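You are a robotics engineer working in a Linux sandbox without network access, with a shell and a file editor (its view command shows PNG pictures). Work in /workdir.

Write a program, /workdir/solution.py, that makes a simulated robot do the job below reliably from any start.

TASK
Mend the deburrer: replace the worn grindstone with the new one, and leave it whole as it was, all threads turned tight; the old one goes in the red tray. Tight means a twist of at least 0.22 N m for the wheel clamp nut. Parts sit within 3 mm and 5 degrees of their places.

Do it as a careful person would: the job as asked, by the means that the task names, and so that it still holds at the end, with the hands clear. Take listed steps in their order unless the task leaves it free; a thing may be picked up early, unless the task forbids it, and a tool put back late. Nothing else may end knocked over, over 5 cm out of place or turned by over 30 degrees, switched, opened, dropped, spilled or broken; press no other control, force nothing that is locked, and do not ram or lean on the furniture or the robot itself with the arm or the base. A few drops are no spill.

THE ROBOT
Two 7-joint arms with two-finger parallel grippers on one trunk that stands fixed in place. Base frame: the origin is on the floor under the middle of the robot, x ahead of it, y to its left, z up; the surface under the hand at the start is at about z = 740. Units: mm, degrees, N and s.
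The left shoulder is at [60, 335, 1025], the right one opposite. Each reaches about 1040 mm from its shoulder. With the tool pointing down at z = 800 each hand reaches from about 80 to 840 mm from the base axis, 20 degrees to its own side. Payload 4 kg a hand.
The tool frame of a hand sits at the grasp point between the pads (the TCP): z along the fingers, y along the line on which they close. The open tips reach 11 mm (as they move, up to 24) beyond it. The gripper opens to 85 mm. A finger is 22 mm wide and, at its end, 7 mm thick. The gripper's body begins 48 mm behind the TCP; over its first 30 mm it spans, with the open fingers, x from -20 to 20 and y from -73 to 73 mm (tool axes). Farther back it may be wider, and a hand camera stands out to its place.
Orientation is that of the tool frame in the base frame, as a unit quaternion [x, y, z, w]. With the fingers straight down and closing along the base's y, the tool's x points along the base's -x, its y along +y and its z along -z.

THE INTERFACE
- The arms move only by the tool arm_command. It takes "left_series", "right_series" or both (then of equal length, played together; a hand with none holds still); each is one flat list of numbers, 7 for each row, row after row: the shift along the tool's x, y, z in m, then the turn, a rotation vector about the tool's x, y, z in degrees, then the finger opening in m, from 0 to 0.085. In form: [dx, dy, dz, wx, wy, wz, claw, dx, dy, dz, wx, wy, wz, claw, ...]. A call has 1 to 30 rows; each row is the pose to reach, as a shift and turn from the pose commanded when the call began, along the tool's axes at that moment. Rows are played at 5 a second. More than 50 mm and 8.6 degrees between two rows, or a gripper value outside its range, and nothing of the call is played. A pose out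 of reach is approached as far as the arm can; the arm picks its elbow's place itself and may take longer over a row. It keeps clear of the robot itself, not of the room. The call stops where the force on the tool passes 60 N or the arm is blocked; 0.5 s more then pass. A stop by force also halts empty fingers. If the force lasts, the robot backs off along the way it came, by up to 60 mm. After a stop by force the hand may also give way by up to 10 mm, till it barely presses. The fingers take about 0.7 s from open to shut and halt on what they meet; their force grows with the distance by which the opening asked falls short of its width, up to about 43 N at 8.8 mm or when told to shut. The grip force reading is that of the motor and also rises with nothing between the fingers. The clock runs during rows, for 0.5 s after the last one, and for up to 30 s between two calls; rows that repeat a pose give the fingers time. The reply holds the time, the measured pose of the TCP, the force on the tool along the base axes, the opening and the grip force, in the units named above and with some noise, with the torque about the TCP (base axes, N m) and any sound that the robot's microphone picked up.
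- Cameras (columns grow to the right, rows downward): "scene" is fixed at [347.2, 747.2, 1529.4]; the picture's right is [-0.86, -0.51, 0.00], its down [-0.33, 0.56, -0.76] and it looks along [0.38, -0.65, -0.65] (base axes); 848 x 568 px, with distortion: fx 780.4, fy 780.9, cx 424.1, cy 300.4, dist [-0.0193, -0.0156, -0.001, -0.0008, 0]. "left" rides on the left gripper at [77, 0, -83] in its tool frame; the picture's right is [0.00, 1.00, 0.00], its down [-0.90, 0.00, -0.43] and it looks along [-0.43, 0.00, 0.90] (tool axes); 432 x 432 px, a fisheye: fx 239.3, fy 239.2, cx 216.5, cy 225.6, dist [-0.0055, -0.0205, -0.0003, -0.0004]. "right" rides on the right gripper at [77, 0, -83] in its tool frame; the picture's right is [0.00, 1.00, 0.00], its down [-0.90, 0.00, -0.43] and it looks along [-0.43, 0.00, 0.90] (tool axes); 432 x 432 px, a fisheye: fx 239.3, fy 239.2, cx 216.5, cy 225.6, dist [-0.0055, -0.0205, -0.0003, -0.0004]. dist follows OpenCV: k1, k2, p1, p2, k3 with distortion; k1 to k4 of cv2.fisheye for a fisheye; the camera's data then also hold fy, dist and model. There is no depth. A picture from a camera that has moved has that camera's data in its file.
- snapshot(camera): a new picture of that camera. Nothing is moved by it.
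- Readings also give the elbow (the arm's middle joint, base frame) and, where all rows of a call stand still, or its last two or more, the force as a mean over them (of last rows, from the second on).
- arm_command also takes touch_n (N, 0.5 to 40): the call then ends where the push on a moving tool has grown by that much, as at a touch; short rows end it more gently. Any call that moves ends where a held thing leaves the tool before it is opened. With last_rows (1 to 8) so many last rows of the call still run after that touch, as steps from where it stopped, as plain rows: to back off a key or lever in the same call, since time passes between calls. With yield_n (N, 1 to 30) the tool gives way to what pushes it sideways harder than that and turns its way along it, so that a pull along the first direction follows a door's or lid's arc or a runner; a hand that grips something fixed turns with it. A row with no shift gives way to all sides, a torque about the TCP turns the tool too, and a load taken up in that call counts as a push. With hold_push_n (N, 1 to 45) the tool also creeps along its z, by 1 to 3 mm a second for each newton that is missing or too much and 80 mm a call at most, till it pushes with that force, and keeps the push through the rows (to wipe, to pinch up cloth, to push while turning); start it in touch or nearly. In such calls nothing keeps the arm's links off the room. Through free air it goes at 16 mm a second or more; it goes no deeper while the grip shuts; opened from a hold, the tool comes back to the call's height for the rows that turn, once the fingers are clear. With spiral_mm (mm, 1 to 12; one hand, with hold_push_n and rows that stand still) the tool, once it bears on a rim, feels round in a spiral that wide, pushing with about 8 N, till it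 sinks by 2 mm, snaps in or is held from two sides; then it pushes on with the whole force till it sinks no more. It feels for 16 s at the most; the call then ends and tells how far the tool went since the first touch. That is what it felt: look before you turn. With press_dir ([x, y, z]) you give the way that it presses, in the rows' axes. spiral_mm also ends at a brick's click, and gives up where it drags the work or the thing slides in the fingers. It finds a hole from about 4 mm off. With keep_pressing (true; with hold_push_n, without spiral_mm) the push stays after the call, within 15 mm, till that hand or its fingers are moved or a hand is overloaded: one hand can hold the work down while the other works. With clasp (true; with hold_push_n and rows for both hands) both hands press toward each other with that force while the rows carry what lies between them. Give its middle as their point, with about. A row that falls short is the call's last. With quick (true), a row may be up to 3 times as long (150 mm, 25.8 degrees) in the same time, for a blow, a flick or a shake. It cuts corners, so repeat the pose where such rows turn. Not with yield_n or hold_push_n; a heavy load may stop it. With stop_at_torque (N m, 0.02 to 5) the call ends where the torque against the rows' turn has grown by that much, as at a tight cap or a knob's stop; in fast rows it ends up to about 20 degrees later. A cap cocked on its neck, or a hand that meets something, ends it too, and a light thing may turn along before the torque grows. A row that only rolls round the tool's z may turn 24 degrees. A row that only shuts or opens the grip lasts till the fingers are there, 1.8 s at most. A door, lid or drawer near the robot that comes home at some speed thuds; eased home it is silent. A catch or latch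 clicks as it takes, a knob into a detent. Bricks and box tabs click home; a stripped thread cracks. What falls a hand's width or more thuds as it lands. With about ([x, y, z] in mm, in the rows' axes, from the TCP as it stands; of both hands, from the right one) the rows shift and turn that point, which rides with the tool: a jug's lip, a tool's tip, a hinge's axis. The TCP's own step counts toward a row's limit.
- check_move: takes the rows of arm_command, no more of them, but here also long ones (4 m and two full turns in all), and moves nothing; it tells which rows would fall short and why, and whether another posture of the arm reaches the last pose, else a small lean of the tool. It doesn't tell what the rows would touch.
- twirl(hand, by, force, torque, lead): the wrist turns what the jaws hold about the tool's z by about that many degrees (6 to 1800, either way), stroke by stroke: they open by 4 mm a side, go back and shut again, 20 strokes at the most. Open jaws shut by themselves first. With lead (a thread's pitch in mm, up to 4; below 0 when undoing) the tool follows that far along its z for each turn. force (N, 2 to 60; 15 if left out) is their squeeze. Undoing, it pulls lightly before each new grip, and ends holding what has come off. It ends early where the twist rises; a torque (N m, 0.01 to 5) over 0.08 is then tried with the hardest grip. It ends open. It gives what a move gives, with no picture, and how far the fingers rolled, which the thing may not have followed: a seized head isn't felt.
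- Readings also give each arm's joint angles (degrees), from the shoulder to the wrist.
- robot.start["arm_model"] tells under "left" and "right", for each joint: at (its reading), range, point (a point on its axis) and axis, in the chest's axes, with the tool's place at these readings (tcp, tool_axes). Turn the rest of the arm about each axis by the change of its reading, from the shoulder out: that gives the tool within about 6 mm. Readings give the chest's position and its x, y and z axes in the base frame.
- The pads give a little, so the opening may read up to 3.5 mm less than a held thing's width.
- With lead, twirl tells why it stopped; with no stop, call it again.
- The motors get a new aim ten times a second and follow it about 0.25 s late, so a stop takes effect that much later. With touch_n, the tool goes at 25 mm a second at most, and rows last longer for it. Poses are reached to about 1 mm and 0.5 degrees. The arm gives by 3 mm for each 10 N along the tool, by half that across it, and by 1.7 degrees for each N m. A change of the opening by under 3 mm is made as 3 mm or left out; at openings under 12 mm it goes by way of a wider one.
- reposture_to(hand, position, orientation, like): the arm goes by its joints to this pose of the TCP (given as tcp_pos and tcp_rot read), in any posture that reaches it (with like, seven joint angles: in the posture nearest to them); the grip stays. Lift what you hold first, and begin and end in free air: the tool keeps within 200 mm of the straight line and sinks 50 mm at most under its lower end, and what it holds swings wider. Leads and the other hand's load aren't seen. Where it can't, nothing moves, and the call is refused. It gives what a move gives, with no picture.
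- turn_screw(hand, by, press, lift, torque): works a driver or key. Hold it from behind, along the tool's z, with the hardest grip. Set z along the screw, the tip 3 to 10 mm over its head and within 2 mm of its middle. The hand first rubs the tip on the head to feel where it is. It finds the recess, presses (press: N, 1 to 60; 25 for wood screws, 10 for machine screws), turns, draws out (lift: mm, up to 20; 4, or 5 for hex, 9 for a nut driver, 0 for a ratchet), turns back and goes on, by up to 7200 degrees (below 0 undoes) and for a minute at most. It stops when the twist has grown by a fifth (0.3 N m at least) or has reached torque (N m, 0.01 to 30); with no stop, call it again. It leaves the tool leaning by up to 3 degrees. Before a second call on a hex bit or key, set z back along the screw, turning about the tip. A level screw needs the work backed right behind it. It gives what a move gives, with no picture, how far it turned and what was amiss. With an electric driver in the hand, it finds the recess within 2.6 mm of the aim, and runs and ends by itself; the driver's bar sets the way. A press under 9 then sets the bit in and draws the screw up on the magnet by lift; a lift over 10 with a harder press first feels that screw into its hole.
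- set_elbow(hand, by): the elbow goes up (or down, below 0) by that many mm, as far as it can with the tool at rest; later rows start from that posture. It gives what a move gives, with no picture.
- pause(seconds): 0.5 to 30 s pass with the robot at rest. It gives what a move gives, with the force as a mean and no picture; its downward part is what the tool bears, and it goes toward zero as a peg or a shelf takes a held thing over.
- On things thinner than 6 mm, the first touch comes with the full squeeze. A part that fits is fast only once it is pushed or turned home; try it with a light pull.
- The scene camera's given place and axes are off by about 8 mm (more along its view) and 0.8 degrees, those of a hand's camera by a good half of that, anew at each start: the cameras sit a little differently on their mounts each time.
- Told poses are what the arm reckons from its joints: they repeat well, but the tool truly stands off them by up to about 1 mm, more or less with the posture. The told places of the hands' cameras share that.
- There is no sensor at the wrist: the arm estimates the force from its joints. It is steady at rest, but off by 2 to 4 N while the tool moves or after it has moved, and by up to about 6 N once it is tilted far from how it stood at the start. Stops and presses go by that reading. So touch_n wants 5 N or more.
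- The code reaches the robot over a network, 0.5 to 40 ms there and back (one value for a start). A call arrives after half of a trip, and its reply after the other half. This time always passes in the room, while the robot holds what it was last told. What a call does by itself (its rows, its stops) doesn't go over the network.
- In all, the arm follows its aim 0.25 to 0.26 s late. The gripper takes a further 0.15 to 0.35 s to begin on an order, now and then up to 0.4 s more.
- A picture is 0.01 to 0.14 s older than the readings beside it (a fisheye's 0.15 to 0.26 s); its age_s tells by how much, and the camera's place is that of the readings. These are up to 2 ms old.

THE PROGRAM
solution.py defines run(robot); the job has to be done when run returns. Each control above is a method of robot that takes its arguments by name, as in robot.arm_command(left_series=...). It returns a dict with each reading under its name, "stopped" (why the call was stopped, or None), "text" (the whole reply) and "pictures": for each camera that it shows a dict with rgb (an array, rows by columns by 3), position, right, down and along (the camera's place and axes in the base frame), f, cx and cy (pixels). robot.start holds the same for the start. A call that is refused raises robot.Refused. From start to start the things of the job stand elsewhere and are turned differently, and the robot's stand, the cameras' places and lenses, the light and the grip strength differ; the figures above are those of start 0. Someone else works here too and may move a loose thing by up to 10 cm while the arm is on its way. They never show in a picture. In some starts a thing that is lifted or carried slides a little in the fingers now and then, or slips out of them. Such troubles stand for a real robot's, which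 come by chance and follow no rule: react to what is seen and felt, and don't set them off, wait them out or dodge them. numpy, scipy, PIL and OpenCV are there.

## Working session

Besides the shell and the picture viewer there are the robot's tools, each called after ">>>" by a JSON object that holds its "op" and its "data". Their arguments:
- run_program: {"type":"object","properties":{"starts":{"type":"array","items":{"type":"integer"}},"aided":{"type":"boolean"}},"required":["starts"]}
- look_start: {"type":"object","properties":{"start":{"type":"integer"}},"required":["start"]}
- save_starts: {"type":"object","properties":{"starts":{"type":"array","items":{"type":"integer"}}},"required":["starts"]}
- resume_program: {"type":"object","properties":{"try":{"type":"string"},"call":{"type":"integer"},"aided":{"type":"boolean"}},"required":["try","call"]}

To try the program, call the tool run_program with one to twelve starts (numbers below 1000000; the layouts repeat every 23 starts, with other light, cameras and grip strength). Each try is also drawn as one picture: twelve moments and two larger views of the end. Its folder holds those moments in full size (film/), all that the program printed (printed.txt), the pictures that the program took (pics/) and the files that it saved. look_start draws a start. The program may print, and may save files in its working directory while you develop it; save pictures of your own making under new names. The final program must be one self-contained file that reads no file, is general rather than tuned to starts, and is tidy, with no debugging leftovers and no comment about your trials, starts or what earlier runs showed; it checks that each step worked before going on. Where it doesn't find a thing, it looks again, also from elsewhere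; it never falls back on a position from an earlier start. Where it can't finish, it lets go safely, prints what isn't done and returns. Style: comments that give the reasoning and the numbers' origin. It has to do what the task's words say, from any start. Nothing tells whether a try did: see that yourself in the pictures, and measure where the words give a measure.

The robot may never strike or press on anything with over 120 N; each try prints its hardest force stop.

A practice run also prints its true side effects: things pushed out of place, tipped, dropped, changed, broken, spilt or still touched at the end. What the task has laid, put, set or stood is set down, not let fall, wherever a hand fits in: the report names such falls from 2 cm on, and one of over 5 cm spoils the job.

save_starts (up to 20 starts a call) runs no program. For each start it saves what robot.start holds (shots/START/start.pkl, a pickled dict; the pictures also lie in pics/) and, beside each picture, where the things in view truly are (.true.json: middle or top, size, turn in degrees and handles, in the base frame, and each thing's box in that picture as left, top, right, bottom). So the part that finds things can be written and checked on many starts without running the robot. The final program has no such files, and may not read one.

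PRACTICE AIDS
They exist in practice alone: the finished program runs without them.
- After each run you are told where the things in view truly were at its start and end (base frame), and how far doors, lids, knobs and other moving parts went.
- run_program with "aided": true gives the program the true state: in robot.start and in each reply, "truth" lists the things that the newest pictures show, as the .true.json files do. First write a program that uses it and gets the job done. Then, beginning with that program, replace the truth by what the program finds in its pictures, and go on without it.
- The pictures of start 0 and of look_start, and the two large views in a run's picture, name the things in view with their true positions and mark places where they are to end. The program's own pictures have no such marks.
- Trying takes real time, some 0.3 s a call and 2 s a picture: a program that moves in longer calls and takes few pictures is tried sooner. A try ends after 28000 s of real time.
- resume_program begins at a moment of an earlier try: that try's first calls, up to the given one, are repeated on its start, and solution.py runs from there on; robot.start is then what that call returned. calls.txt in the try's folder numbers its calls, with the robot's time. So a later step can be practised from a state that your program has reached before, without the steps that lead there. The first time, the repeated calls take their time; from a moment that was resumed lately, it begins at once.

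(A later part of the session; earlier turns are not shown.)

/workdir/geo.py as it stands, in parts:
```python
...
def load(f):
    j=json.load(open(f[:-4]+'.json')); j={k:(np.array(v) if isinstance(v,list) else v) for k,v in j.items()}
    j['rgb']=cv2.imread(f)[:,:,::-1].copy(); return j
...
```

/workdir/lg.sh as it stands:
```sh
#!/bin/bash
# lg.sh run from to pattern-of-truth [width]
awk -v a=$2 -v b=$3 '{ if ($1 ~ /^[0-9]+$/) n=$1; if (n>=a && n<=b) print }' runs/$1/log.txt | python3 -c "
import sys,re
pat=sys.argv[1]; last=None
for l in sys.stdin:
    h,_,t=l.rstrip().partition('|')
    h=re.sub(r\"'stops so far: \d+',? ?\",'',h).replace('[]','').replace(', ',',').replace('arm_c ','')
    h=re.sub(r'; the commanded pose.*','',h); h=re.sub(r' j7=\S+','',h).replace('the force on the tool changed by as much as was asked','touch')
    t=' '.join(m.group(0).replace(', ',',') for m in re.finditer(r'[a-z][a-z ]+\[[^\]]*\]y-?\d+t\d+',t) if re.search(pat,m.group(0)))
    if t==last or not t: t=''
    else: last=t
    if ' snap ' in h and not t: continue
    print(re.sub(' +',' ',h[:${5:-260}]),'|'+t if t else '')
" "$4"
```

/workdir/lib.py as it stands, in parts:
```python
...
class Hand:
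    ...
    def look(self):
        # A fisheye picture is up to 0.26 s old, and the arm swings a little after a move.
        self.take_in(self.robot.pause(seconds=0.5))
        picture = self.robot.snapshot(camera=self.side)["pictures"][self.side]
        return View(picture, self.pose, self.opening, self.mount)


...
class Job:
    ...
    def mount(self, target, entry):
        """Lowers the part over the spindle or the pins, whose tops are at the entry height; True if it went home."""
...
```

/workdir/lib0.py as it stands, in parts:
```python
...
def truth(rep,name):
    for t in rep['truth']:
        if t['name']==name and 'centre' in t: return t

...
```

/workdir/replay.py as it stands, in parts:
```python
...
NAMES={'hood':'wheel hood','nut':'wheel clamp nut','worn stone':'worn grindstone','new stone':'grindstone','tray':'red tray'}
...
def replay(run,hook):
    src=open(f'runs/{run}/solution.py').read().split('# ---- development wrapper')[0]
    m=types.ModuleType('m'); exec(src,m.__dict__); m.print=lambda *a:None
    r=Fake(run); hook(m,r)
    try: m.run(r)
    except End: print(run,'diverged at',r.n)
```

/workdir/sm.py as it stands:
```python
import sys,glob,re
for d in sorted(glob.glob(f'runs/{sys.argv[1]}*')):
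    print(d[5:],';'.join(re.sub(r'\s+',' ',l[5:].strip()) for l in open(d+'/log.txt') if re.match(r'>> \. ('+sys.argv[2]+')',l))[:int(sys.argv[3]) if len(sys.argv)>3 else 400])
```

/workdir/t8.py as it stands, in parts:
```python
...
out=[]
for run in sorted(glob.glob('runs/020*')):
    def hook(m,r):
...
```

```bash
cd /workdir && ./lg.sh 023_start2 150 260 'nut' 200 | cut -c1-230
```

```text
150 258.9 l [652.3,-90.3,917.5] [-0.2,-9.8,-0.1] F[-0.5,-0.9,0.4] w85.3 e[355,109,1227]  
>> . machine 0.95 [ 0.39 -1.04 0. 0. 0. 0.14] 
>> . on spindle nut 0.81 844.3 
153 261.3 l [652.6,-89.9,908.7] [-0.0,-10.2,-0.2] F[-1.4,-0.2,1.0] w52.1 e[354,108,1229]  
154 263.6 l [652.5,-90.1,872.6] [0.4,-10.1,0.1] F[-0.8,-0.9,1.5] w52.1 e[357,105,1220] {'touch_n': 15}  
>> . machine 0.87 [ 0.59 0.32 0. 0. 0. -0.12] 
>> . on spindle nut 0.83 844.6 
157 265.8 l [652.4,-89.8,873.0] [0.2,-9.8,-10.3] F[-0.3,-0.3,0.1] w52.1 e[360,108,1220]  
158 267.7 l [652.7,-88.6,872.7] [-0.0,-1.7,-10.3] F[0.1,0.0,0.4] w52.1 e[397,96,1120]  
159 268.4 l [652.6,-88.3,872.7] [-0.4,-1.5,-10.3] F[-0.5,-0.7,0.5] w52.1 e[398,97,1118] ['left hand out of reach,approached as far as the arm can: row 1 (row 1: joint 4 at its end (1 is at the should 
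160 269.1 l [652.2,-87.7,872.6] [-0.2,-1.2,-10.3] F[-0.4,-0.4,0.1] w52.1 e[398,97,1118] ['left hand out of reach,approached as far as the arm can: row 1 (row 1: joint 4 at its end (1 is at the should 
161 271.1 l [651.8,-89.5,873.0] [-0.4,-1.3,-10.4] F[1.6,-2.7,0.5] w29.6 e[397,97,1118]  
162 272.0 l [651.8,-89.5,873.0] [-0.4,-1.3,-10.4] F[3.2,-4.4,-1.3] w29.6 e[397,97,1119]  
163 277.7 l [654.8,-87.9,874.3] [-0.5,-1.7,-100.6] F[9.2,-4.6,0.6] w29.2 e[395,98,1130]  
164 279.0 l [654.8,-87.9,874.3] [-0.6,-1.7,-100.6] F[12.3,-6.6,-4.1] w29.2 e[398,98,1121]  
>> . stroke 1.3 [12.3,-6.6,-4.1] 
165 281.6 l [654.8,-87.9,874.4] [-0.6,-1.6,-100.6] F[0.2,0.5,1.7] w44.3 e[398,98,1120]  
166 287.7 l [651.5,-87.4,877.4] [-0.6,-1.2,-10.6] F[0.1,0.4,0.2] w44.3 e[395,94,1123]  
167 288.4 l [651.6,-87.4,877.2] [-0.6,-1.2,-10.4] F[0.2,0.4,0.1] w44.3 e[395,94,1123] ['left hand out of reach,approached as far as the arm can: row 1 (row 1: joint 4 at its end (1 is at the shoulder 
168 289.2 l [651.8,-87.4,876.3] [-0.6,-1.2,-10.4] F[0.3,-0.3,0.6] w44.3 e[395,94,1123] ['left hand out of reach,approached as far as the arm can: row 1 (row 1: joint 4 at its end (1 is at the shoulde 
169 290.0 l [651.8,-87.4,876.3] [-0.6,-1.2,-10.4] F[0.3,-0.3,0.6] w44.3 e[395,94,1123] ['left hand out of reach,approached as far as the arm can: row 1 (row 1: joint 4 at its end (1 is at the shoulde 
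170 291.7 l [651.0,-89.2,876.7] [-0.6,-1.3,-10.7] F[2.2,-3.6,1.9] w28.8 e[394,93,1124]  
171 292.6 l [651.0,-89.2,876.7] [-0.6,-1.2,-10.7] F[2.6,-3.8,0.8] w28.8 e[393,93,1124]  
172 298.4 l [654.7,-87.6,877.6] [-0.6,-1.7,-100.4] F[9.7,-3.5,-0.2] w29.2 e[395,95,1122]  
173 299.7 l [654.7,-87.6,877.6] [-0.6,-1.6,-100.4] F[13.7,-7.2,-5.3] w29.2 e[396,96,1121]  
>> . stroke 0.8 [13.7,-7.2,-5.3] 
174 302.3 l [654.7,-87.5,877.6] [-0.7,-1.6,-100.4] F[-0.1,0.7,0.3] w44.3 e[396,96,1121]  
175 308.9 l [650.9,-87.5,880.8] [-0.6,-1.2,-10.8] F[0.2,-0.6,1.2] w44.3 e[393,92,1121]  
176 309.6 l [650.8,-87.3,879.8] [-0.6,-1.1,-10.8] F[1.4,-0.1,1.1] w44.3 e[393,91,1120] ['left hand out of reach,approached as far as the arm can: row 1 (row 1: joint 4 at its end (1 is at the shoulde 
177 310.3 l [650.9,-86.7,878.4] [-0.4,-1.0,-10.8] F[1.1,0.2,1.0] w44.3 e[392,89,1120] ['left hand out of reach,approached as far as the arm can: row 1 (row 1: joint 4 at its end (1 is at the shoulder 
178 311.0 l [651.0,-86.8,877.5] [-0.4,-1.0,-10.3] F[1.2,0.9,1.2] w44.3 e[391,88,1119] ['left hand out of reach,approached as far as the arm can: row 1 (row 1: joint 4 at its end (1 is at the shoulder 
179 312.7 l [650.7,-89.3,877.7] [-0.7,-1.1,-10.6] F[2.0,-2.8,0.8] w28.8 e[393,91,1119]  
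180 313.6 l [650.7,-89.3,877.7] [-0.7,-1.1,-10.6] F[3.9,-3.1,-0.7] w28.8 e[390,87,1120]  
181 319.8 l [654.6,-88.4,879.1] [-0.9,-1.6,-100.4] F[11.9,-7.4,-0.5] w29.2 e[393,92,1121]  
182 321.1 l [654.6,-88.4,879.2] [-0.9,-1.6,-100.6] F[16.1,-10.8,-5.6] w29.2 e[394,92,1121]  
>> . stroke 1.5 [16.1,-10.8,-5.6] 
183 323.6 l [654.6,-88.3,879.2] [-1.0,-1.5,-100.5] F[0.2,-0.4,1.0] w44.3 e[394,93,1120]  
184 330.0 l [651.1,-86.2,882.9] [-0.8,-1.0,-10.6] F[2.0,-0.1,1.7] w44.3 e[395,92,1117]  
185 330.7 l [651.1,-86.3,881.5] [-0.8,-1.0,-10.6] F[1.7,-0.1,1.8] w44.3 e[395,92,1116] ['left hand out of reach,approached as far as the arm can: row 1 (row 1: joint 4 at its end (1 is at the shoulde 
186 331.4 l [651.0,-86.7,880.5] [-0.8,-0.9,-10.4] F[1.9,-0.2,1.3] w44.3 e[395,91,1114] ['left hand out of reach,approached as far as the arm can: row 1 (row 1: joint 4 at its end (1 is at the shoulde 
187 332.2 l [651.1,-86.7,879.0] [-0.7,-0.9,-10.6] F[1.2,0.6,1.6] w44.3 e[394,89,1113] ['left hand out of reach,approached as far as the arm can: row 1 (row 1: joint 4 at its end (1 is at the shoulder 
188 333.9 l [650.6,-89.1,879.7] [-0.6,-1.2,-10.7] F[2.5,-3.4,1.9] w28.8 e[393,88,1113]  
189 335.0 l [650.6,-89.1,879.7] [-0.6,-1.2,-10.7] F[2.6,-3.0,0.4] w28.8 e[394,89,1114]  
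190 341.9 l [654.7,-88.3,881.0] [-1.1,-1.8,-100.4] F[13.0,-9.7,-0.4] w29.2 e[386,80,1114]  
191 343.2 l [654.8,-88.3,881.0] [-1.0,-1.7,-100.4] F[13.5,-10.3,-4.7] w29.2 e[394,91,1118]  
>> . stroke 1.3 [13.5,-10.3,-4.7] 
192 345.8 l [654.8,-88.2,881.0] [-1.0,-1.6,-100.6] F[-0.4,-0.6,0.0] w44.3 e[394,91,1118]  
193 351.6 l [650.8,-86.2,884.1] [-0.6,-1.2,-10.6] F[1.1,0.1,0.7] w44.3 e[396,95,1120]  
194 352.4 l [651.0,-86.3,883.0] [-0.6,-1.1,-10.4] F[1.4,-0.1,0.9] w44.3 e[396,94,1120] ['left hand out of reach,approached as far as the arm can: row 1 (row 1: joint 4 at its end (1 is at the shoulde 
195 353.1 l [650.9,-86.3,881.9] [-0.6,-1.1,-10.4] F[0.9,-0.1,1.2] w44.3 e[396,94,1119] ['left hand out of reach,approached as far as the arm can: row 1 (row 1: joint 4 at its end (1 is at the shoulde 
196 353.8 l [650.8,-86.4,880.9] [-0.6,-1.1,-10.4] F[1.1,-0.5,0.2] w44.3 e[396,94,1118] ['left hand out of reach,approached as far as the arm can: row 1 (row 1: joint 4 at its end (1 is at the shoulde 
197 355.7 l [650.4,-89.0,881.3] [-0.7,-1.2,-10.7] F[1.6,-3.2,0.5] w28.8 e[396,94,1119]  
198 356.6 l [650.4,-89.0,881.3] [-0.7,-1.2,-10.7] F[3.1,-3.6,-0.1] w28.8 e[392,87,1114]  
199 363.5 l [654.4,-89.0,882.5] [-1.1,-1.7,-100.6] F[13.8,-10.9,0.8] w29.2 e[390,85,1117]  
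200 364.8 l [654.4,-89.0,882.5] [-1.1,-1.7,-100.6] F[15.3,-12.0,-3.6] w29.2 e[395,93,1120]  
>> . stroke 1.2 [15.3,-12.0,-3.6] 
201 367.6 l [654.5,-88.9,882.5] [-1.3,-1.7,-100.6] F[0.0,-0.8,1.5] w44.3 e[395,93,1119]  
202 373.5 l [650.1,-86.2,885.6] [-0.6,-1.1,-10.4] F[0.5,-0.5,0.5] w44.3 e[396,95,1121]  
203 374.2 l [650.1,-86.0,884.4] [-0.5,-1.0,-10.3] F[0.8,-0.1,0.6] w44.3 e[396,95,1120] ['left hand out of reach,approached as far as the arm can: row 1 (row 1: joint 4 at its end (1 is at the shoulde 
204 375.0 l [650.3,-86.4,883.1] [-0.5,-1.0,-10.3] F[0.2,0.3,0.9] w44.3 e[396,95,1120] ['left hand out of reach,approached as far as the arm can: row 1 (row 1: joint 4 at its end (1 is at the shoulder 
205 375.7 l [650.6,-86.3,881.8] [-0.5,-1.0,-10.3] F[0.8,0.1,0.7] w44.3 e[396,95,1119] ['left hand out of reach,approached as far as the arm can: row 1 (row 1: joint 4 at its end (1 is at the shoulder 
206 377.4 l [650.1,-89.0,882.0] [-0.8,-1.1,-10.6] F[1.3,-4.8,2.2] w28.8 e[396,94,1119]  
207 378.3 l [650.0,-89.0,882.0] [-0.8,-1.1,-10.6] F[3.1,-4.6,1.4] w28.8 e[392,87,1115]  
208 385.2 l [654.7,-88.7,883.6] [-1.3,-1.7,-100.6] F[12.8,-8.5,1.0] w29.2 e[388,82,1117]  
209 386.5 l [654.7,-88.7,883.6] [-1.2,-1.6,-100.6] F[13.3,-8.7,-3.2] w29.2 e[393,91,1120]  
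>> . stroke 1.6 [13.3,-8.7,-3.2] 
210 389.3 l [654.7,-88.7,883.6] [-1.4,-1.6,-100.6] F[0.5,0.3,1.7] w44.3 e[394,91,1120]  
211 395.3 l [650.1,-86.1,886.4] [-0.8,-1.0,-10.4] F[-1.0,0.7,0.8] w44.3 e[396,96,1121]  
212 396.0 l [650.2,-86.3,885.4] [-0.8,-1.0,-10.3] F[-1.2,0.7,0.8] w44.3 e[396,95,1121] ['left hand out of reach,approached as far as the arm can: row 1 (row 1: joint 4 at its end (1 is at the shoulde 
213 396.7 l [650.2,-86.6,884.2] [-0.8,-0.9,-10.3] F[-0.8,0.0,1.1] w44.3 e[396,95,1120] ['left hand out of reach,approached as far as the arm can: row 1 (row 1: joint 4 at its end (1 is at the shoulde 
214 397.4 l [650.5,-86.4,883.0] [-0.8,-0.9,-10.3] F[-0.7,-0.5,1.3] w44.3 e[397,95,1119] ['left hand out of reach,approached as far as the arm can: row 1 (row 1: joint 4 at its end (1 is at the should 
215 399.7 l [650.2,-88.7,883.0] [-1.0,-0.9,-10.6] F[0.9,-4.3,1.7] w29.2 e[396,95,1119]  
216 400.6 l [650.2,-88.7,883.0] [-1.0,-1.1,-10.6] F[3.3,-4.7,0.0] w29.2 e[393,89,1115]  
217 407.5 l [654.5,-89.3,884.6] [-1.3,-1.7,-100.8] F[14.2,-10.7,-0.6] w29.2 e[389,85,1118]  
218 408.8 l [654.5,-89.3,884.6] [-1.4,-1.6,-100.8] F[16.0,-12.1,-4.9] w29.2 e[394,91,1120]  
>> . stroke 1.6 [16.0,-12.1,-4.9] 
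219 411.4 l [654.5,-89.2,884.6] [-1.5,-1.7,-100.7] F[0.4,-0.5,0.3] w44.3 e[394,92,1120]  
220 417.4 l [650.4,-86.0,887.9] [-1.0,-0.9,-10.2] F[0.6,0.1,1.4] w44.3 e[396,96,1122]  
221 418.1 l [650.5,-86.0,886.8] [-1.0,-0.9,-10.1] F[0.3,-0.5,0.7] w44.3 e[396,96,1121] ['left hand out of reach,approached as far as the arm can: row 1 (row 1: joint 4 at its end (1 is at the shoulde 
222 418.8 l [650.5,-86.7,885.7] [-0.5,-1.2,-10.4] F[0.5,-0.3,0.9] w44.3 e[395,94,1121] ['left hand out of reach,approached as far as the arm can: row 1 (row 1: joint 4 at its end (1 is at the shoulde 
223 419.5 l [650.7,-86.5,884.3] [-0.5,-1.2,-10.4] F[0.6,-1.0,0.7] w44.3 e[396,94,1120] ['left hand out of reach,approached as far as the arm can: row 1 (row 1: joint 4 at its end (1 is at the shoulde 
224 421.4 l [650.1,-89.0,884.3] [-0.8,-1.2,-10.7] F[1.3,-3.1,1.0] w28.8 e[395,94,1120]  
225 422.3 l [650.1,-88.9,884.3] [-0.8,-1.2,-10.7] F[3.6,-4.7,-0.5] w28.8 e[393,88,1116]  
226 429.3 l [654.0,-89.0,886.2] [-1.1,-1.8,-100.6] F[10.2,-7.7,1.0] w29.2 e[390,87,1119]  
227 430.6 l [654.0,-88.8,887.1] [-1.2,-1.8,-100.6] F[9.2,-8.3,-1.5] w28.8 e[393,91,1121]  
>> . stroke 2.8 [9.2,-8.3,-1.5] 
228 432.9 l [654.0,-88.8,887.3] [-1.2,-1.8,-100.7] F[-0.6,-0.7,0.9] w44.3 e[393,91,1122]  
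229 438.8 l [649.8,-85.8,889.1] [-0.8,-1.1,-10.3] F[-1.4,-0.2,0.5] w44.3 e[394,92,1120]  
230 439.5 l [650.1,-86.3,887.6] [-0.8,-1.1,-10.3] F[-1.2,-1.0,1.1] w44.3 e[393,90,1119] ['left hand out of reach,approached as far as the arm can: row 1 (row 1: joint 4 at its end (1 is at the should 
231 440.2 l [650.2,-85.7,885.7] [-0.7,-1.0,-10.2] F[0.0,-1.0,1.7] w44.3 e[395,93,1119] ['left hand out of reach,approached as far as the arm can: row 1 (row 1: joint 4 at its end (1 is at the shoulde 
232 440.9 l [650.4,-86.3,885.0] [-0.7,-1.0,-10.3] F[-0.4,-0.6,1.3] w44.3 e[394,91,1118] ['left hand out of reach,approached as far as the arm can: row 1 (row 1: joint 4 at its end (1 is at the should 
233 442.9 l [649.8,-88.5,885.3] [-0.9,-1.1,-10.4] F[1.0,-3.1,1.6] w29.2 e[394,91,1118]  
234 443.8 l [649.8,-88.5,885.3] [-0.9,-1.1,-10.4] F[1.6,-2.7,0.9] w29.2 e[392,87,1116]  
235 450.6 l [654.2,-86.8,886.8] [-1.0,-1.9,-100.2] F[8.4,-4.7,-0.7] w28.8 e[386,80,1117]  
236 452.0 l [653.8,-86.7,888.1] [-1.0,-1.7,-100.4] F[7.4,-4.4,-3.2] w28.8 e[393,92,1122]  
>> . stroke 2.8 [7.4,-4.4,-3.2] 
237 454.5 l [654.5,-86.8,886.6] [-0.9,-1.8,-100.4] F[-1.1,-0.7,-0.1] w44.3 e[394,93,1122]  
238 460.4 l [649.6,-85.8,889.8] [-0.7,-1.1,-10.7] F[0.2,-0.5,0.7] w44.3 e[396,95,1123]  
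239 461.1 l [649.7,-85.7,888.6] [-0.7,-1.0,-10.6] F[0.9,-1.1,1.5] w44.3 e[396,95,1123] ['left hand out of reach,approached as far as the arm can: row 1 (row 1: joint 4 at its end (1 is at the shoulde 
240 461.9 l [650.0,-86.4,886.2] [-0.7,-1.0,-10.6] F[1.4,-0.6,1.6] w44.3 e[396,95,1121] ['left hand out of reach,approached as far as the arm can: row 1 (row 1: joint 4 at its end (1 is at the shoulde 
241 462.6 l [650.1,-86.3,885.4] [-0.7,-1.0,-10.6] F[1.4,-0.7,1.8] w44.3 e[396,95,1121] ['left hand out of reach,approached as far as the arm can: row 1 (row 1: joint 4 at its end (1 is at the shoulde 
242 464.5 l [649.7,-88.4,885.9] [-0.9,-1.1,-10.8] F[0.2,-3.2,1.9] w28.8 e[396,95,1121]  
243 465.4 l [649.7,-88.4,885.9] [-0.9,-1.1,-10.8] F[0.5,-3.2,0.8] w28.8 e[393,90,1117]  
244 472.3 l [653.5,-88.2,888.0] [-1.2,-1.8,-100.6] F[8.6,-6.0,1.9] w28.8 e[385,79,1117]  
245 473.6 l [653.6,-88.3,888.1] [-1.1,-1.7,-100.6] F[9.2,-6.7,-2.3] w28.8 e[393,92,1122]  
>> . stroke 2.2 [9.2,-6.7,-2.3] 
246 475.7 l [653.7,-88.2,888.0] [-1.1,-1.7,-100.6] F[2.0,-1.2,0.6] w44.3 e[394,92,1122]  
247 481.6 l [649.9,-86.3,890.1] [-0.6,-1.2,-10.4] F[0.8,0.3,-0.1] w44.3 e[395,95,1124]  
248 482.3 l [649.7,-86.3,888.8] [-0.6,-1.2,-10.4] F[0.9,-0.1,-0.2] w44.3 e[395,95,1123] ['left hand out of reach,approached as far as the arm can: row 1 (row 1: joint 4 at its end (1 is at the should 
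249 483.0 l [650.0,-86.2,886.5] [-0.6,-1.1,-10.6] F[0.9,-0.4,1.2] w44.3 e[396,95,1122] ['left hand out of reach,approached as far as the arm can: row 1 (row 1: joint 4 at its end (1 is at the shoulde 
250 483.7 l [649.9,-86.4,885.4] [-0.6,-1.1,-10.6] F[0.7,-0.3,1.3] w44.3 e[396,95,1121] ['left hand out of reach,approached as far as the arm can: row 1 (row 1: joint 4 at its end (1 is at the shoulde 
251 485.6 l [649.7,-88.3,885.8] [-0.8,-1.1,-10.7] F[1.0,-2.0,1.3] w29.2 e[395,94,1121]  
252 486.5 l [649.5,-88.4,886.5] [-0.8,-1.2,-10.7] F[1.3,-1.9,0.3] w29.2 e[392,88,1117]  
253 493.4 l [653.2,-90.3,888.4] [-1.5,-1.7,-100.7] F[7.2,-7.0,1.3] w28.8 e[391,88,1121]  
254 494.7 l [653.2,-90.2,888.5] [-1.5,-1.7,-100.7] F[7.5,-7.8,-3.2] w28.8 e[394,93,1123]  
>> . stroke 2.7 [7.5,-7.8,-3.2] 
255 497.1 l [653.5,-90.2,888.4] [-1.5,-1.7,-100.9] F[0.3,-0.2,0.1] w44.3 e[394,93,1123]  
256 503.1 l [650.5,-85.8,890.6] [-0.8,-1.2,-10.2] F[0.1,0.1,1.1] w44.3 e[395,96,1124]  
257 503.9 l [650.2,-85.9,889.5] [-0.7,-1.2,-10.1] F[0.0,-0.3,0.6] w44.3 e[396,96,1123] ['left hand out of reach,approached as far as the arm can: row 1 (row 1: joint 4 at its end (1 is at the shoulde 
258 504.6 l [650.7,-85.9,887.3] [-0.7,-1.1,-10.1] F[0.1,0.1,0.5] w44.3 e[396,95,1122] ['left hand out of reach,approached as far as the arm can: row 1 (row 1: joint 4 at its end (1 is at the shoulder 
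259 505.3 l [650.8,-86.0,885.3] [-0.7,-1.1,-10.1] F[1.0,-0.2,0.6] w44.3 e[396,95,1121] ['left hand out of reach,approached as far as the arm can: row 1 (row 1: joint 4 at its end (1 is at the shoulde 
260 507.0 l [649.6,-88.5,885.6] [-0.9,-1.1,-10.3] F[1.3,-3.0,1.5] w29.6 e[395,94,1121]  
```

```bash
cd /workdir && ./lg.sh 023_start5 186 232 'nut' 160 | cut -c1-200; python3 sm.py 023 'on spindle nut' 700; python3 sm.py 021 'on spindle nut' 500
```

```text
>> . in hand nut 0.91 [0.4 0.6 0. 0. 0. 0. ] 
187 349.1 r [634.3,-91.1,901.9] [0.1,-0.1,1.1] F[-1.1,-0.9,0.0] w29.7 e[424,-324,1237]  
188 350.0 r [634.4,-90.8,902.1] [-1.9,-5.3,1.1] F[-1.1,-0.3,-0.9] w29.7 e[413,-325,1255]  
>> dropping nut plate 6 
189 352.1 r [634.4,-90.8,902.4] [-1.8,-5.3,1.1] F[-1.4,0.2,-0.2] w85.1 e[414,-327,1252]  
190 353.2 r [634.8,-90.6,942.3] [-1.8,-5.3,1.1] F[-0.9,-0.9,-1.4] w85.1 e[405,-322,1266]  
>> The nut slipped; looking for it. 
192 357.3 r [655.1,-40.9,949.2] [-0.2,-0.0,1.5] F[-1.0,0.1,-1.1] w85.1 e[424,-249,1220]  
>> . machine 1.00 [-0.52 -0.18 0. 0. 0. -0.15] 
>> . on spindle nut 0.58 844.6 
195 360.1 r [655.2,-40.4,918.8] [-0.2,0.0,0.0] F[-1.3,-0.2,-1.4] w84.8 e[430,-258,1213]  
>> . machine 0.96 [0.31 0.06 0. 0. 0. 0.06] 
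>> . on spindle nut 0.60 844.1 
198 362.5 r [655.7,-40.9,908.1] [0.5,-0.2,0.0] F[-0.9,0.2,-0.2] w52.1 e[432,-265,1211]  
199 364.6 r [655.7,-41.3,873.0] [-0.2,0.0,0.0] F[0.0,-0.6,-1.0] w52.1 e[440,-268,1195] {'touch_n': 15}  
>> . machine 0.97 [ 0.17 -0.13 0. 0. 0. 0.03] 
>> . on spindle nut 0.46 843.1 
202 366.7 r [655.2,-40.6,918.5] [-0.2,0.0,0.0] F[-1.1,0.2,0.2] w52.1 e[431,-259,1211]  
203 369.0 r [655.7,-41.2,917.4] [0.2,0.3,0.0] F[-1.5,0.0,0.2] w84.8 e[431,-261,1210]  
>> . machine 0.95 [-0.33 0.14 0. 0. 0. -0.01] 
>> . on spindle nut 0.60 843.6 
206 371.4 r [655.1,-40.0,907.6] [-0.2,0.0,0.0] F[-1.1,0.2,-0.2] w52.1 e[432,-260,1208]  
207 373.5 r [655.8,-40.5,872.4] [-0.2,0.0,0.0] F[-0.9,-0.7,-0.3] w52.1 e[439,-266,1197] {'touch_n': 15}  
>> . machine 0.99 [0.18 0.16 0. 0. 0. 0.01] 
>> . on spindle nut 0.48 852.5 
210 375.7 r [655.7,-40.0,917.4] [-0.1,-0.1,0.0] F[-0.7,-0.3,-0.4] w52.1 e[430,-258,1213]  
211 377.9 r [655.5,-41.3,918.0] [0.3,0.1,0.0] F[-0.8,-0.8,0.7] w84.8 e[430,-261,1213]  
>> . machine 0.95 [-0.12 -0.08 0. 0. 0. 0.05] 
>> . on spindle nut 0.56 843.5 
214 380.3 r [655.2,-41.2,907.3] [-0.1,-0.1,0.0] F[-0.3,-0.1,-1.0] w52.1 e[431,-262,1211]  
215 382.4 r [654.9,-40.2,872.5] [-0.1,-0.1,0.0] F[-1.7,-0.8,-0.5] w52.1 e[439,-269,1197] {'touch_n': 15}  
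>> . machine 1.00 [0.12 0.06 0. 0. 0. 0.02] 
>> . on spindle nut 0.48 850.0 
218 384.6 r [655.2,-40.7,917.3] [-0.1,-0.2,0.1] F[-1.6,0.3,0.5] w52.1 e[430,-260,1213]  
219 386.9 r [655.7,-40.5,917.1] [-0.0,0.5,0.1] F[-1.2,1.2,0.6] w84.8 e[431,-258,1210]  
>> . machine 0.95 [-0.19 -0.07 0. 0. 0. -0.06] 
>> . on spindle nut 0.63 844.3 
222 389.3 r [654.9,-40.6,908.6] [0.2,-0.1,-0.3] F[-0.6,-0.1,-0.1] w52.1 e[432,-264,1211]  
223 391.6 r [655.9,-39.7,873.3] [-0.3,-0.2,0.1] F[-0.5,-0.1,-0.2] w52.1 e[438,-265,1199] {'touch_n': 15}  
>> . machine 0.99 [ 0.17 -0. 0. 0. 0. -0.04] 
>> . on spindle nut 0.56 843.5 
226 393.5 r [655.1,-40.4,872.7] [0.2,0.0,0.1] F[-0.4,-0.5,-0.2] w52.1 e[438,-268,1199]  
227 398.6 r [655.3,-40.8,871.5] [0.4,0.2,91.1] F[-0.1,-1.0,-0.7] w52.1 e[347,-86,1213]  
228 399.8 r [655.6,-40.7,873.1] [-0.2,-0.0,91.1] F[0.1,-1.1,-0.8] w52.1 e[346,-85,1213]  
229 401.6 r [655.2,-40.7,873.0] [-0.1,0.1,91.1] F[-1.8,-1.6,-0.6] w9.5 e[346,-85,1213]  
230 403.6 r [655.6,-40.5,873.5] [-0.1,-0.1,91.1] F[0.1,-0.7,-0.5] w52.9 e[345,-85,1213]  
>> The nut slipped; looking for it. 
231 410.2 r [656.2,-40.8,949.4] [-0.3,0.0,-71.6] F[-0.1,0.2,-1.0] w85.1 e[361,-148,1255]  
232 413.1 r [655.9,-40.5,949.8] [-0.2,-0.1,1.3] F[-1.3,1.4,0.1] w85.1 e[367,-164,1260]  
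023_start0 on spindle nut 0.87 844.2;on spindle nut 0.90 844.5
023_start1 
023_start2 on spindle nut 0.81 844.3;on spindle nut 0.83 844.6
023_start3 
023_start4 on spindle nut 0.83 844.6;on spindle nut 0.90 844.3
023_start5 on spindle nut 0.85 844.2;on spindle nut 0.92 844.2;on spindle nut 0.58 844.6;on spindle nut 0.60 844.1;on spindle nut 0.46 843.1;on spindle nut 0.60 843.6;on spindle nut 0.48 852.5;on spindle nut 0.56 843.5;on spindle nut 0.48 850.0;on spindle nut 0.63 844.3;on spindle nut 0.56 843.5;on spindle nut 0.58 845.0;on spindle nut 0.60 844.6;on spindle nut 0.54 845.6;on spindle nut 0.54 846.0;on spindle nut 0.60 843.2;on spindle nut 0.54 852.4;on spindle nut 0.62 844.7;on spindle nut 0.60 844.7;on spindle nut 0.54 844.1;on spindle nut 0.58 844.5;on spindle nut 0.63 843.9;on spindle nut 0.58 844.1;on spindle nut 0.54 849.4;on spindle nut 0.54 844.0;on spindle nut 0.54 852.6;on spindle nut 0.60 844.
021_start58 on spindle nut 0.83 843.9;on spindle nut 0.81 844.1;on spindle nut 0.87 853.1;on spindle nut 0.81 852.2;on spindle nut 0.87 851.1;on spindle nut 0.81 849.9;on spindle nut 0.83 849.0;on spindle nut 0.81 847.8;on spindle nut 0.85 846.8;on spindle nut 0.87 845.5;on spindle nut 0.83 844.1;on spindle nut 0.88 844.1
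021_start59 on spindle nut 0.87 843.9;on spindle nut 0.90 844.0;on spindle nut 0.94 853.0;on spindle nut 0.85 852.2;on spindle nut 0.88 851.0;on spindle nut 0.87 850.0;on spindle nut 0.88 848.6;on spindle nut 0.88 847.1;on spindle nut 0.88 846.2;on spindle nut 0.83 845.1;on spindle nut 0.81 844.0;on spindle nut 0.75 844.2
021_start60 on spindle nut 0.85 844.2;on spindle nut 0.90 844.2;on spindle nut 0.94 853.1;on spindle nut 0.85 852.0;on spindle nut 0.90 851.1;on spindle nut 0.79 849.9;on spindle nut 0.90 848.6;on spindle nut 0.94 847.7;on spindle nut 0.90 846.7;on spindle nut 0.92 845.5;on spindle nut 0.85 844.2;on spindle nut 0.88 844.2
021_start61 on spindle nut 0.81 844.4;on spindle nut 0.90 843.9;on spindle nut 0.92 853.3;on spindle nut 0.87 852.6;on spindle nut 0.85 851.3;on spindle nut 0.88 850.2;on spindle nut 0.87 848.7;on spindle nut 0.87 847.8;on spindle nut 0.73 846.7;on spindle nut 0.71 845.4;on spindle nut 0.75 844.3;on spindle nut 0.87 844.5
021_start62 on spindle nut 0.85 843.9;on spindle nut 0.88 844.1;on spindle nut 0.94 852.9;on spindle nut 0.81 852.3;on spindle nut 0.83 851.1;on spindle nut 0.85 849.9;on spindle nut 0.85 848.6;on spindle nut 0.88 847.7;on spindle nut 0.90 846.4;on spindle nut 0.87 845.5;on spindle nut 0.87 844.2;on spindle nut 0.92 843.9
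021_start63 on spindle nut 0.87 844.4;on spindle nut 0.83 844.2;on spindle nut 0.94 852.7;on spindle nut 0.85 852.3;on spindle nut 0.79 850.9;on spindle nut 0.83 849.6;on spindle nut 0.85 848.8;on spindle nut 0.73 847.3;on spindle nut 0.75 846.7;on spindle nut 0.75 845.5;on spindle nut 0.83 844.1;on spindle nut 0.85 844.3
021_start64 on spindle nut 0.85 844.1;on spindle nut 0.88 844.2;on spindle nut 0.96 852.9;on spindle nut 0.90 851.9;on spindle nut 0.92 851.0;on spindle nut 0.92 849.9;on spindle nut 0.90 848.7;on spindle nut 0.92 847.6;on spindle nut 0.83 846.4;on spindle nut 0.83 845.5;on spindle nut 0.81 844.0;on spindle nut 0.85 844.2
021_start65 on spindle nut 0.87 844.2;on spindle nut 0.75 844.3;on spindle nut 0.96 853.0;on spindle nut 0.85 852.5;on spindle nut 0.88 851.1;on spindle nut 0.87 850.0;on spindle nut 0.90 848.9;on spindle nut 0.83 847.8;on spindle nut 0.83 846.9;on spindle nut 0.90 845.3;on spindle nut 0.85 844.4;on spindle nut 0.88 844.2
021_start69 on spindle nut 0.87 844.5;on spindle nut 0.94 844.2;on spindle nut 0.87 853.8;on spindle nut 0.88 852.4;on spindle nut 0.87 851.3;on spindle nut 0.88 850.2;on spindle nut 0.87 849.3;on spindle nut 0.88 848.0;on spindle nut 0.75 846.8;on spindle nut 0.79 845.7;on spindle nut 0.85 844.3;on spindle nut 0.85 844.7
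021_start70 on spindle nut 0.85 844.2;on spindle nut 0.71 844.2
021_start71 on spindle nut 0.88 844.1;on spindle nut 0.88 844.0;on spindle nut 0.98 853.0;on spindle nut 0.90 852.0;on spindle nut 0.90 851.0;on spindle nut 0.85 849.9;on spindle nut 0.87 848.5;on spindle nut 0.88 847.8;on spindle nut 0.92 846.5;on spindle nut 0.85 845.5;on spindle nut 0.88 844.4;on spindle nut 0.87 844.3
021_start72 on spindle nut 0.87 844.1;on spindle nut 0.87 844.0;on spindle nut 0.96 852.8;on spindle nut 0.77 852.1;on spindle nut 0.83 850.9;on spindle nut 0.83 849.8;on spindle nut 0.81 848.8;on spindle nut 0.79 847.7;on spindle nut 0.73 846.5;on spindle nut 0.83 845.2;on spindle nut 0.67 844.2;on spindle nut 0.77 844.3
```

```bash
cd /workdir && ./lg.sh 023_start1 84 118 'hood' 160 | cut -c1-220; cat vt.py; ls runs/023_start1/pics | head -50
```

```text
84 133.5 l [564.1,-113.5,898.7] [0.2,-0.0,163.4] F[1.5,1.6,1.7] w85.1 e[372,133,1228]  |wheel hood[571,-108,784]y67t112
>> . near hood 0.32 [ 569. -109. 783.] 105 
>> . stand up hood right [531. -82. 783. -26. -37. -35.] [ 478. 138. 831. -42. -43. -225.] 
87 141.5 l [470.2,420.9,1058.3] [-0.0,0.1,36.6] F[2.1,0.3,0.7] w85.1 e[182,546,1365]  
88 145.4 r [499.0,-58.4,821.6] [-25.9,-37.2,-34.9] F[0.1,0.0,0.6] w85.1 e[229,-69,1308]  
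>> . still there 0.32 
91 158.1 r [498.3,-59.5,821.6] [-25.8,-37.1,-34.9] F[0.4,0.3,0.3] w46.4 e[229,-70,1309]  
92 161.2 r [531.0,-82.1,781.7] [-25.9,-37.4,-34.7] F[0.8,1.4,0.4] w46.1 e[255,-59,1281] {'touch_n': 10}  
93 163.3 r [530.7,-82.2,781.5] [-25.8,-37.5,-34.4] F[-0.7,1.5,1.1] w24.0 e[255,-59,1281]  |wheel hood[570,-109,784]y67t112
>> . got [ 0.2 -0.2 -1. 0.1 -0.1 0.3] 24.0 
94 165.9 r [529.2,-85.8,825.3] [-26.4,-37.0,-34.8] F[-1.7,-2.7,-2.4] w24.0 e[246,-84,1311] {'touch_n': 25}  |wheel hood[566,-113,798]y39t58
95 172.4 r [477.0,141.8,868.4] [-41.7,-43.4,135.9] F[1.1,1.0,-1.8] w24.0 e[127,74,1122]  |wheel hood[506,115,833]y-150t50
96 173.4 r [476.9,141.4,878.2] [-41.4,-43.4,135.6] F[0.9,0.0,-0.8] w24.0 e[125,72,1131]  |wheel hood[506,115,842]y-150t49
97 176.7 r [476.9,143.0,829.9] [-41.6,-43.9,135.7] F[0.2,1.5,6.7] w24.0 e[128,79,1098] {'touch_n': 8}  |wheel hood[506,116,795]y-150t50
98 179.3 r [476.9,142.9,829.9] [-41.6,-43.9,135.7] F[1.0,0.7,3.3] w46.1 e[128,79,1098]  |wheel hood[506,126,773]y-130t75
99 180.8 r [477.0,141.5,871.0] [-41.5,-43.8,135.7] F[-0.3,0.9,0.9] w46.1 e[125,74,1125]  
100 187.5 r [484.7,136.1,968.2] [-8.4,-8.8,-28.2] F[1.6,1.7,0.2] w85.1 e[280,-90,1291]  
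101 189.8 r [486.2,135.4,970.2] [0.2,0.2,22.6] F[1.0,1.0,-0.7] w85.1 e[325,-135,1288]  
104 194.4 r [485.5,135.1,969.5] [-0.6,-0.0,-67.2] F[0.8,0.7,-0.8] w85.1 e[298,-114,1296]  
107 199.2 r [485.5,135.8,970.6] [0.4,0.2,-157.3] F[-0.5,1.0,-0.7] w85.1 e[273,-97,1303]  
>> . far hood 0.30 [506. 127. 783.] 82 
110 208.2 r [507.0,126.5,896.2] [-0.1,-0.1,21.3] F[1.9,0.1,-0.9] w85.1 e[345,-136,1266]  
113 213.1 r [506.2,126.8,895.7] [-0.2,-0.0,-69.4] F[0.2,0.2,0.1] w85.1 e[315,-111,1278]  
116 217.7 r [506.7,126.3,896.0] [0.3,0.3,-159.0] F[0.2,1.5,0.1] w85.1 e[286,-85,1282]  
>> . near hood 0.20 [513. 117. 784.] 127 
>> . far hood 0.26 [ 630. -147. 783.] 134 
>> . far hood 0.20 [ 664. -108. 806.] 133 
from p1_vision import *
import pickle, data, time
def hand_pose(rep, side):
    T=np.eye(4); T[:3,:3]=Rotation.from_quat(rep[side+'_tcp_rot']).as_matrix(); T[:3,3]=rep[side+'_tcp_pos']
    return pose_of(T@FLIP)
def mount0(st, side):
    p=st['pictures'][side]; C=np.eye(4); C[:3,:3]=np.array([p['right'],p['down'],p['along']]).T; C[:3,3]=p['position']
    return inv(matrix(hand_pose(st,side)))@C
def views(run):
    st,sh=data.shots(run,raw=True); M={s:mount0(st,s) for s in('left','right')}
    return st,[(n,c,View(p,hand_pose(last,c),last[c+'_width'],M[c]),last,T) for n,c,p,last,T in sh if c!='scene']
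def draw(view,parts,others=(),scale=2):
    im=cv2.resize((255*(view.lens['rgb']/255)**.7).astype(np.uint8)[:,:,::-1],None,fx=scale,fy=scale,interpolation=cv2.INTER_CUBIC)
    for part in parts:
        P=apply(matrix(part.pose),part.edges[:,:3]); ok=view.shows(P)
        for b in (*parts,*others): ok&=~b.hides(P,view.eye)
        for q in view.project(P)[ok]: cv2.circle(im,tuple(np.round((q+.5)*scale-.5).astype(int)),1,(0,255,0),-1)
    return im
def sheet(ims,cols,f='/tmp/a.png'):
    ims=list(ims)
    while len(ims)%cols: ims.append(ims[0]*0)
    cv2.imwrite(f,np.vstack([np.hstack(ims[i:i+cols]) for i in range(0,len(ims),cols)]))
000_left.json
000_left.png
000_right.json
000_right.png
000_scene.json
000_scene.png
005_right.json
005_right.png
008_right.json
008_right.png
012_right.json
012_right.png
015_right.json
015_right.png
019_right.json
019_right.png
023_right.json
023_right.png
026_right.json
026_right.png
030_right.json
030_right.png
035_left.json
035_left.png
039_left.json
039_left.png
043_left.json
043_left.png
046_left.json
046_left.png
050_left.json
050_left.png
053_left.json
053_left.png
057_left.json
057_left.png
061_left.json
061_left.png
064_left.json
064_left.png
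069_left.json
069_left.png
073_left.json
073_left.png
077_left.json
077_left.png
087_left.json
087_left.png
091_left.json
091_left.png
```

```bash
cd /workdir && ls runs/023_start1/pics | tail -n +50 | grep png | tr '\n' ' '; cat mont.py; python3 - <<'E'
import cv2,numpy as np,glob
def ld(f): return cv2.imread(f)
fs=sorted(glob.glob('runs/023_start1/pics/1[01]*.png'))[:6]
g=sorted(glob.glob('runs/023_start5/pics/19*.png'))[:3]
print(fs,g)
ims=[ld(f) for f in fs+g]
ims=[(255*(i/255)**.7).astype(np.uint8) for i in ims]
while len(ims)%3: ims.append(ims[0]*0)
cv2.imwrite('/tmp/a.png',np.vstack([np.hstack(ims[i:i+3]) for i in range(0,len(ims),3)]))
E
```

```text
091_left.png 095_left.png 099_left.png 102_left.png 106_left.png 111_right.png 127_right.png 130_right.png 134_right.png 137_right.png 141_right.png 144_right.png 148_right.png 151_right.png 154_right.png 158_right.png 161_right.png 166_left.png 169_left.png 172_left.png 176_left.png 179_left.png 183_left.png 186_left.png 189_left.png import sys,cv2,numpy as np
out=sys.argv[1]; cols=int(sys.argv[2]); sc=float(sys.argv[3])
ims=[]
for f in sys.argv[4:]:
    im=cv2.imread(f); h=int(432*sc); im=cv2.resize(im,(h if im.shape[1]==432 else int(im.shape[1]*h/im.shape[0]),h),interpolation=cv2.INTER_CUBIC)
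    cv2.putText(im,'/'.join(f.split('/')[-3:]).replace('pics/',''),(4,14),0,0.45,(0,255,0),1); ims.append(im)
W=max(i.shape[1] for i in ims); ims=[np.pad(i,((0,0),(0,W-i.shape[1]),(0,0))) for i in ims]
while len(ims)%cols: ims.append(ims[0]*0)
cv2.imwrite(out,np.vstack([np.hstack(ims[i:i+cols]) for i in range(0,len(ims),cols)]))
['runs/023_start1/pics/102_left.png', 'runs/023_start1/pics/106_left.png', 'runs/023_start1/pics/111_right.png'] []
```

View /tmp/a.png

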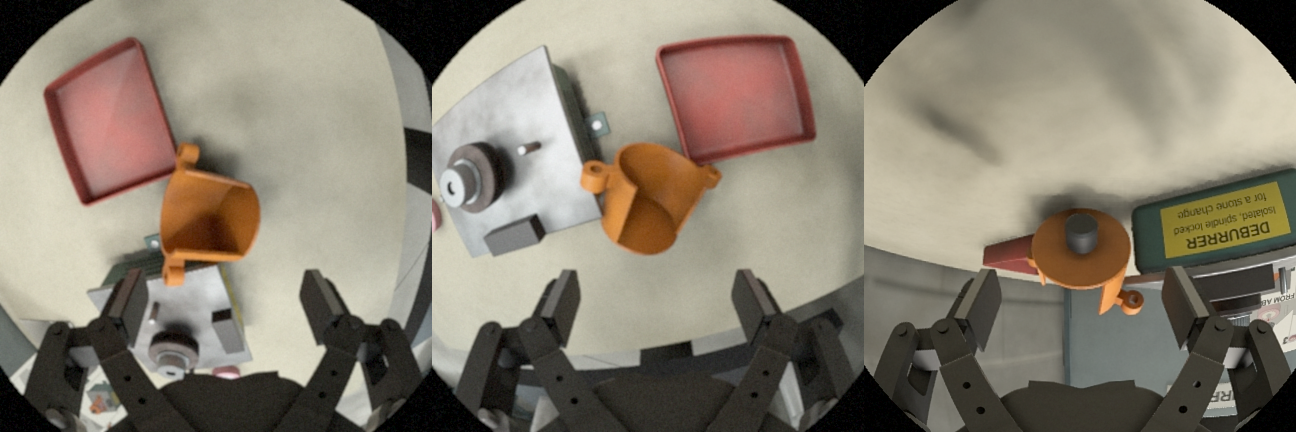

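```bash
cd /workdir && cat > pv.py <<'E'
"""pv.py RUN n1 n2 ... : montage of snapshots at (or right after) these call numbers"""
import sys,pickle,cv2,numpy as np
st,log=pickle.load(open(f'runs/{sys.argv[1]}/log.pkl','rb'))
ims=[]
for a in sys.argv[2:]:
    n,_,kw,rep=next(l for l in log if l[0]>=int(a) and l[1]=='snapshot')
    im=(255*(rep['pictures'][kw['camera']]['rgb'][:,:,::-1]/255)**.75).astype(np.uint8).copy()
    cv2.putText(im,str(n),(4,16),0,0.5,(0,255,0),1); ims.append(im)
c=3 if len(ims)!=4 else 2
while len(ims)%c and len(ims)>c: ims.append(ims[0]*0)
cv2.imwrite('/tmp/a.png',np.vstack([np.hstack(ims[i:i+c]) for i in range(0,len(ims),c)]))
E
python3 pv.py 023_start1 110 113 116; cp /tmp/a.png /tmp/b.png; python3 pv.py 023_start5 192 195 199;  python3 -c "
import cv2,numpy as np
cv2.imwrite('/tmp/a.png',np.vstack([cv2.imread('/tmp/b.png'),cv2.imread('/tmp/a.png')]))"; cat replay.py t10.py
```

```text
import pickle,numpy as np,types,sys
NAMES={'hood':'wheel hood','nut':'wheel clamp nut','worn stone':'worn grindstone','new stone':'grindstone','tray':'red tray'}
class End(Exception): pass
class Fake:
    class Refused(Exception): pass
    def __init__(s,run):
        s.start,s.log=pickle.load(open(f'runs/{run}/log.pkl','rb')); s.n=0; s.truth={}
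        s.txt={int(l.split()[0]):l for l in open(f'runs/{run}/log.txt') if l.split() and l.split()[0].isdigit()}
    def __getattr__(s,name):
        def g(**kw):
            if s.n>=len(s.log) or s.log[s.n][1]!=name: raise End
            rep=dict(s.log[s.n][3]); s.n+=1; rep['text']=s.txt.get(s.n,'')
            s.truth.update({t['name']:t for t in rep.get('truth',[]) if 'centre' in t})
            return rep
        return g
def replay(run,hook):
    src=open(f'runs/{run}/solution.py').read().split('# ---- development wrapper')[0]
    m=types.ModuleType('m'); exec(src,m.__dict__); m.print=lambda *a:None
    r=Fake(run); hook(m,r)
    try: m.run(r)
    except End: print(run,'diverged at',r.n)
from lib import *
import pickle,time,sys,glob
D=pickle.load(open('tumbled.pkl','rb'))
def make(name): return {'hood': make_hood, 'nut': make_nut, 'worn stone': lambda: make_stone("worn stone", (0.6, 0.75, 0), grey), 'new stone': lambda: make_stone("new stone", (0, 0.85, 0.5), pink)}[name]()
for run,name,last,t,V,B in D:
    if len(sys.argv)>1 and sys.argv[1] not in name: continue
    views=[View(l,pose_of(h),o,m) for l,h,o,m in V]; part=make(name); c=np.array(t['centre'],float)
    def floor(P):
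        m,tr=B['machine'],B['tray']
        return np.where((abs(P[:,0]-m[0]-2.5)<78)&(abs(P[:,1]-m[1])<85),810,np.where((abs(P[:,0]-tr[0])<60)&(abs(P[:,1]-tr[1])<75),744,740))
    def allowed(P,extra=()):
        ok=np.ones(len(P),bool)
        for n,p in B.items():
            if n not in('machine','tray'): ok&=np.linalg.norm(P-p[:3]-[0,0,35 if n=='hood' else 8],axis=1)>{'hood':40,'nut':14}.get(n,16)
        for q in extra: ok&=np.hypot(*(P[:,:2]-q[:2]).T)>{'hood':70,'nut':25}.get(name,40)
        return ok
    t0=time.time()
    out=f"{run} {name[:4]} t{t['tilt']:3} d{np.hypot(*(c[:2]-last)):4.0f}"
    for vs,around,span,al in ((views[:3],np.r_[last,780],330,allowed),(views[3:],c+[6,-5,0],25,allowed),(views[3:],c+[6,-5,0],110,lambda P:allowed(P,[c]))):
        s,part.pose=locate(vs,part,around,span,floor,al)
        C=apply(matrix(part.pose),np.array([0,0,43 if name=='hood' else 10.]))
        out+=f"|{s:.2f} e{np.linalg.norm(C-c):.0f} t{tilt_of(part.pose):.0f} p{np.mean([coloured(v,part.pose,*part.paint) for v in vs]):.1f}"
    print(out.replace('  ',' '),f"{time.time()-t0:.0f}s")
```

View /tmp/a.png

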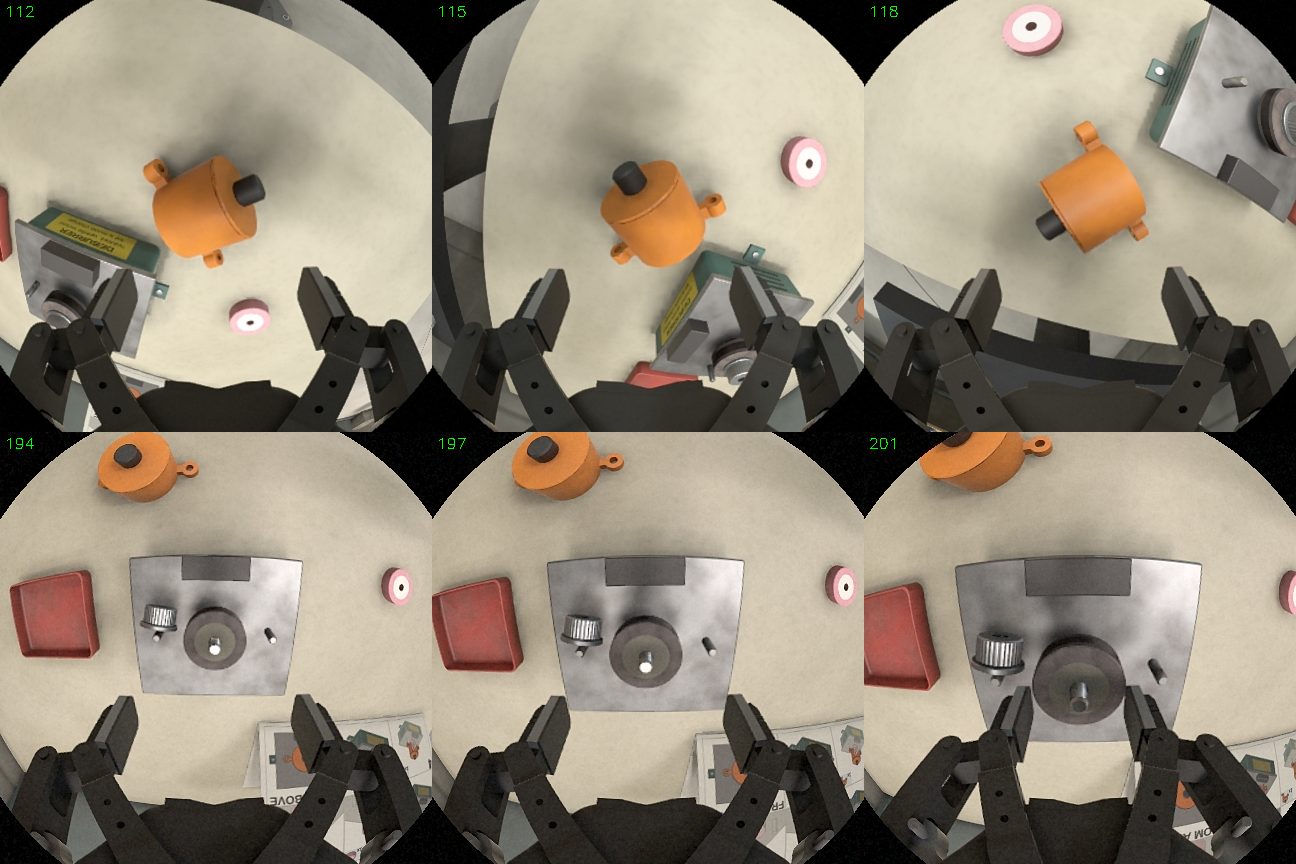

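```bash
cd /workdir && cat > t12.py <<'E'
from replay import *
import glob,pickle
D=[]
for d in sorted(glob.glob('runs/021*')+glob.glob('runs/023*')+glob.glob('runs/020*')):
    run=d[5:]
    def hook(m,r):
        f=m.Job.sight_machine
        def g(self,view):
            f(self,view)
            if self.hand.load: return
            mp=self.machine.pose
            on={k:(r.truth[v]['centre'][2] if v in r.truth and np.hypot(*(np.array(r.truth[v]['centre'][:2])-mp[:2]))<4 else None) for k,v in NAMES.items()}
            D.append((run,r.n,(view.lens,view.hand.copy(),view.opening,view.mount.copy()),mp.copy(),on))
        m.Job.sight_machine=g
        if hasattr(m,'drop'): pass
    try: replay(run,hook)
    except Exception as e: print(run,repr(e))
pickle.dump(D,open('spindle.pkl','wb')); print(len(D))
E
time python3 t12.py
```

```text
394
real	4m32.234s
user	5m52.066s
sys	0m6.213s
```

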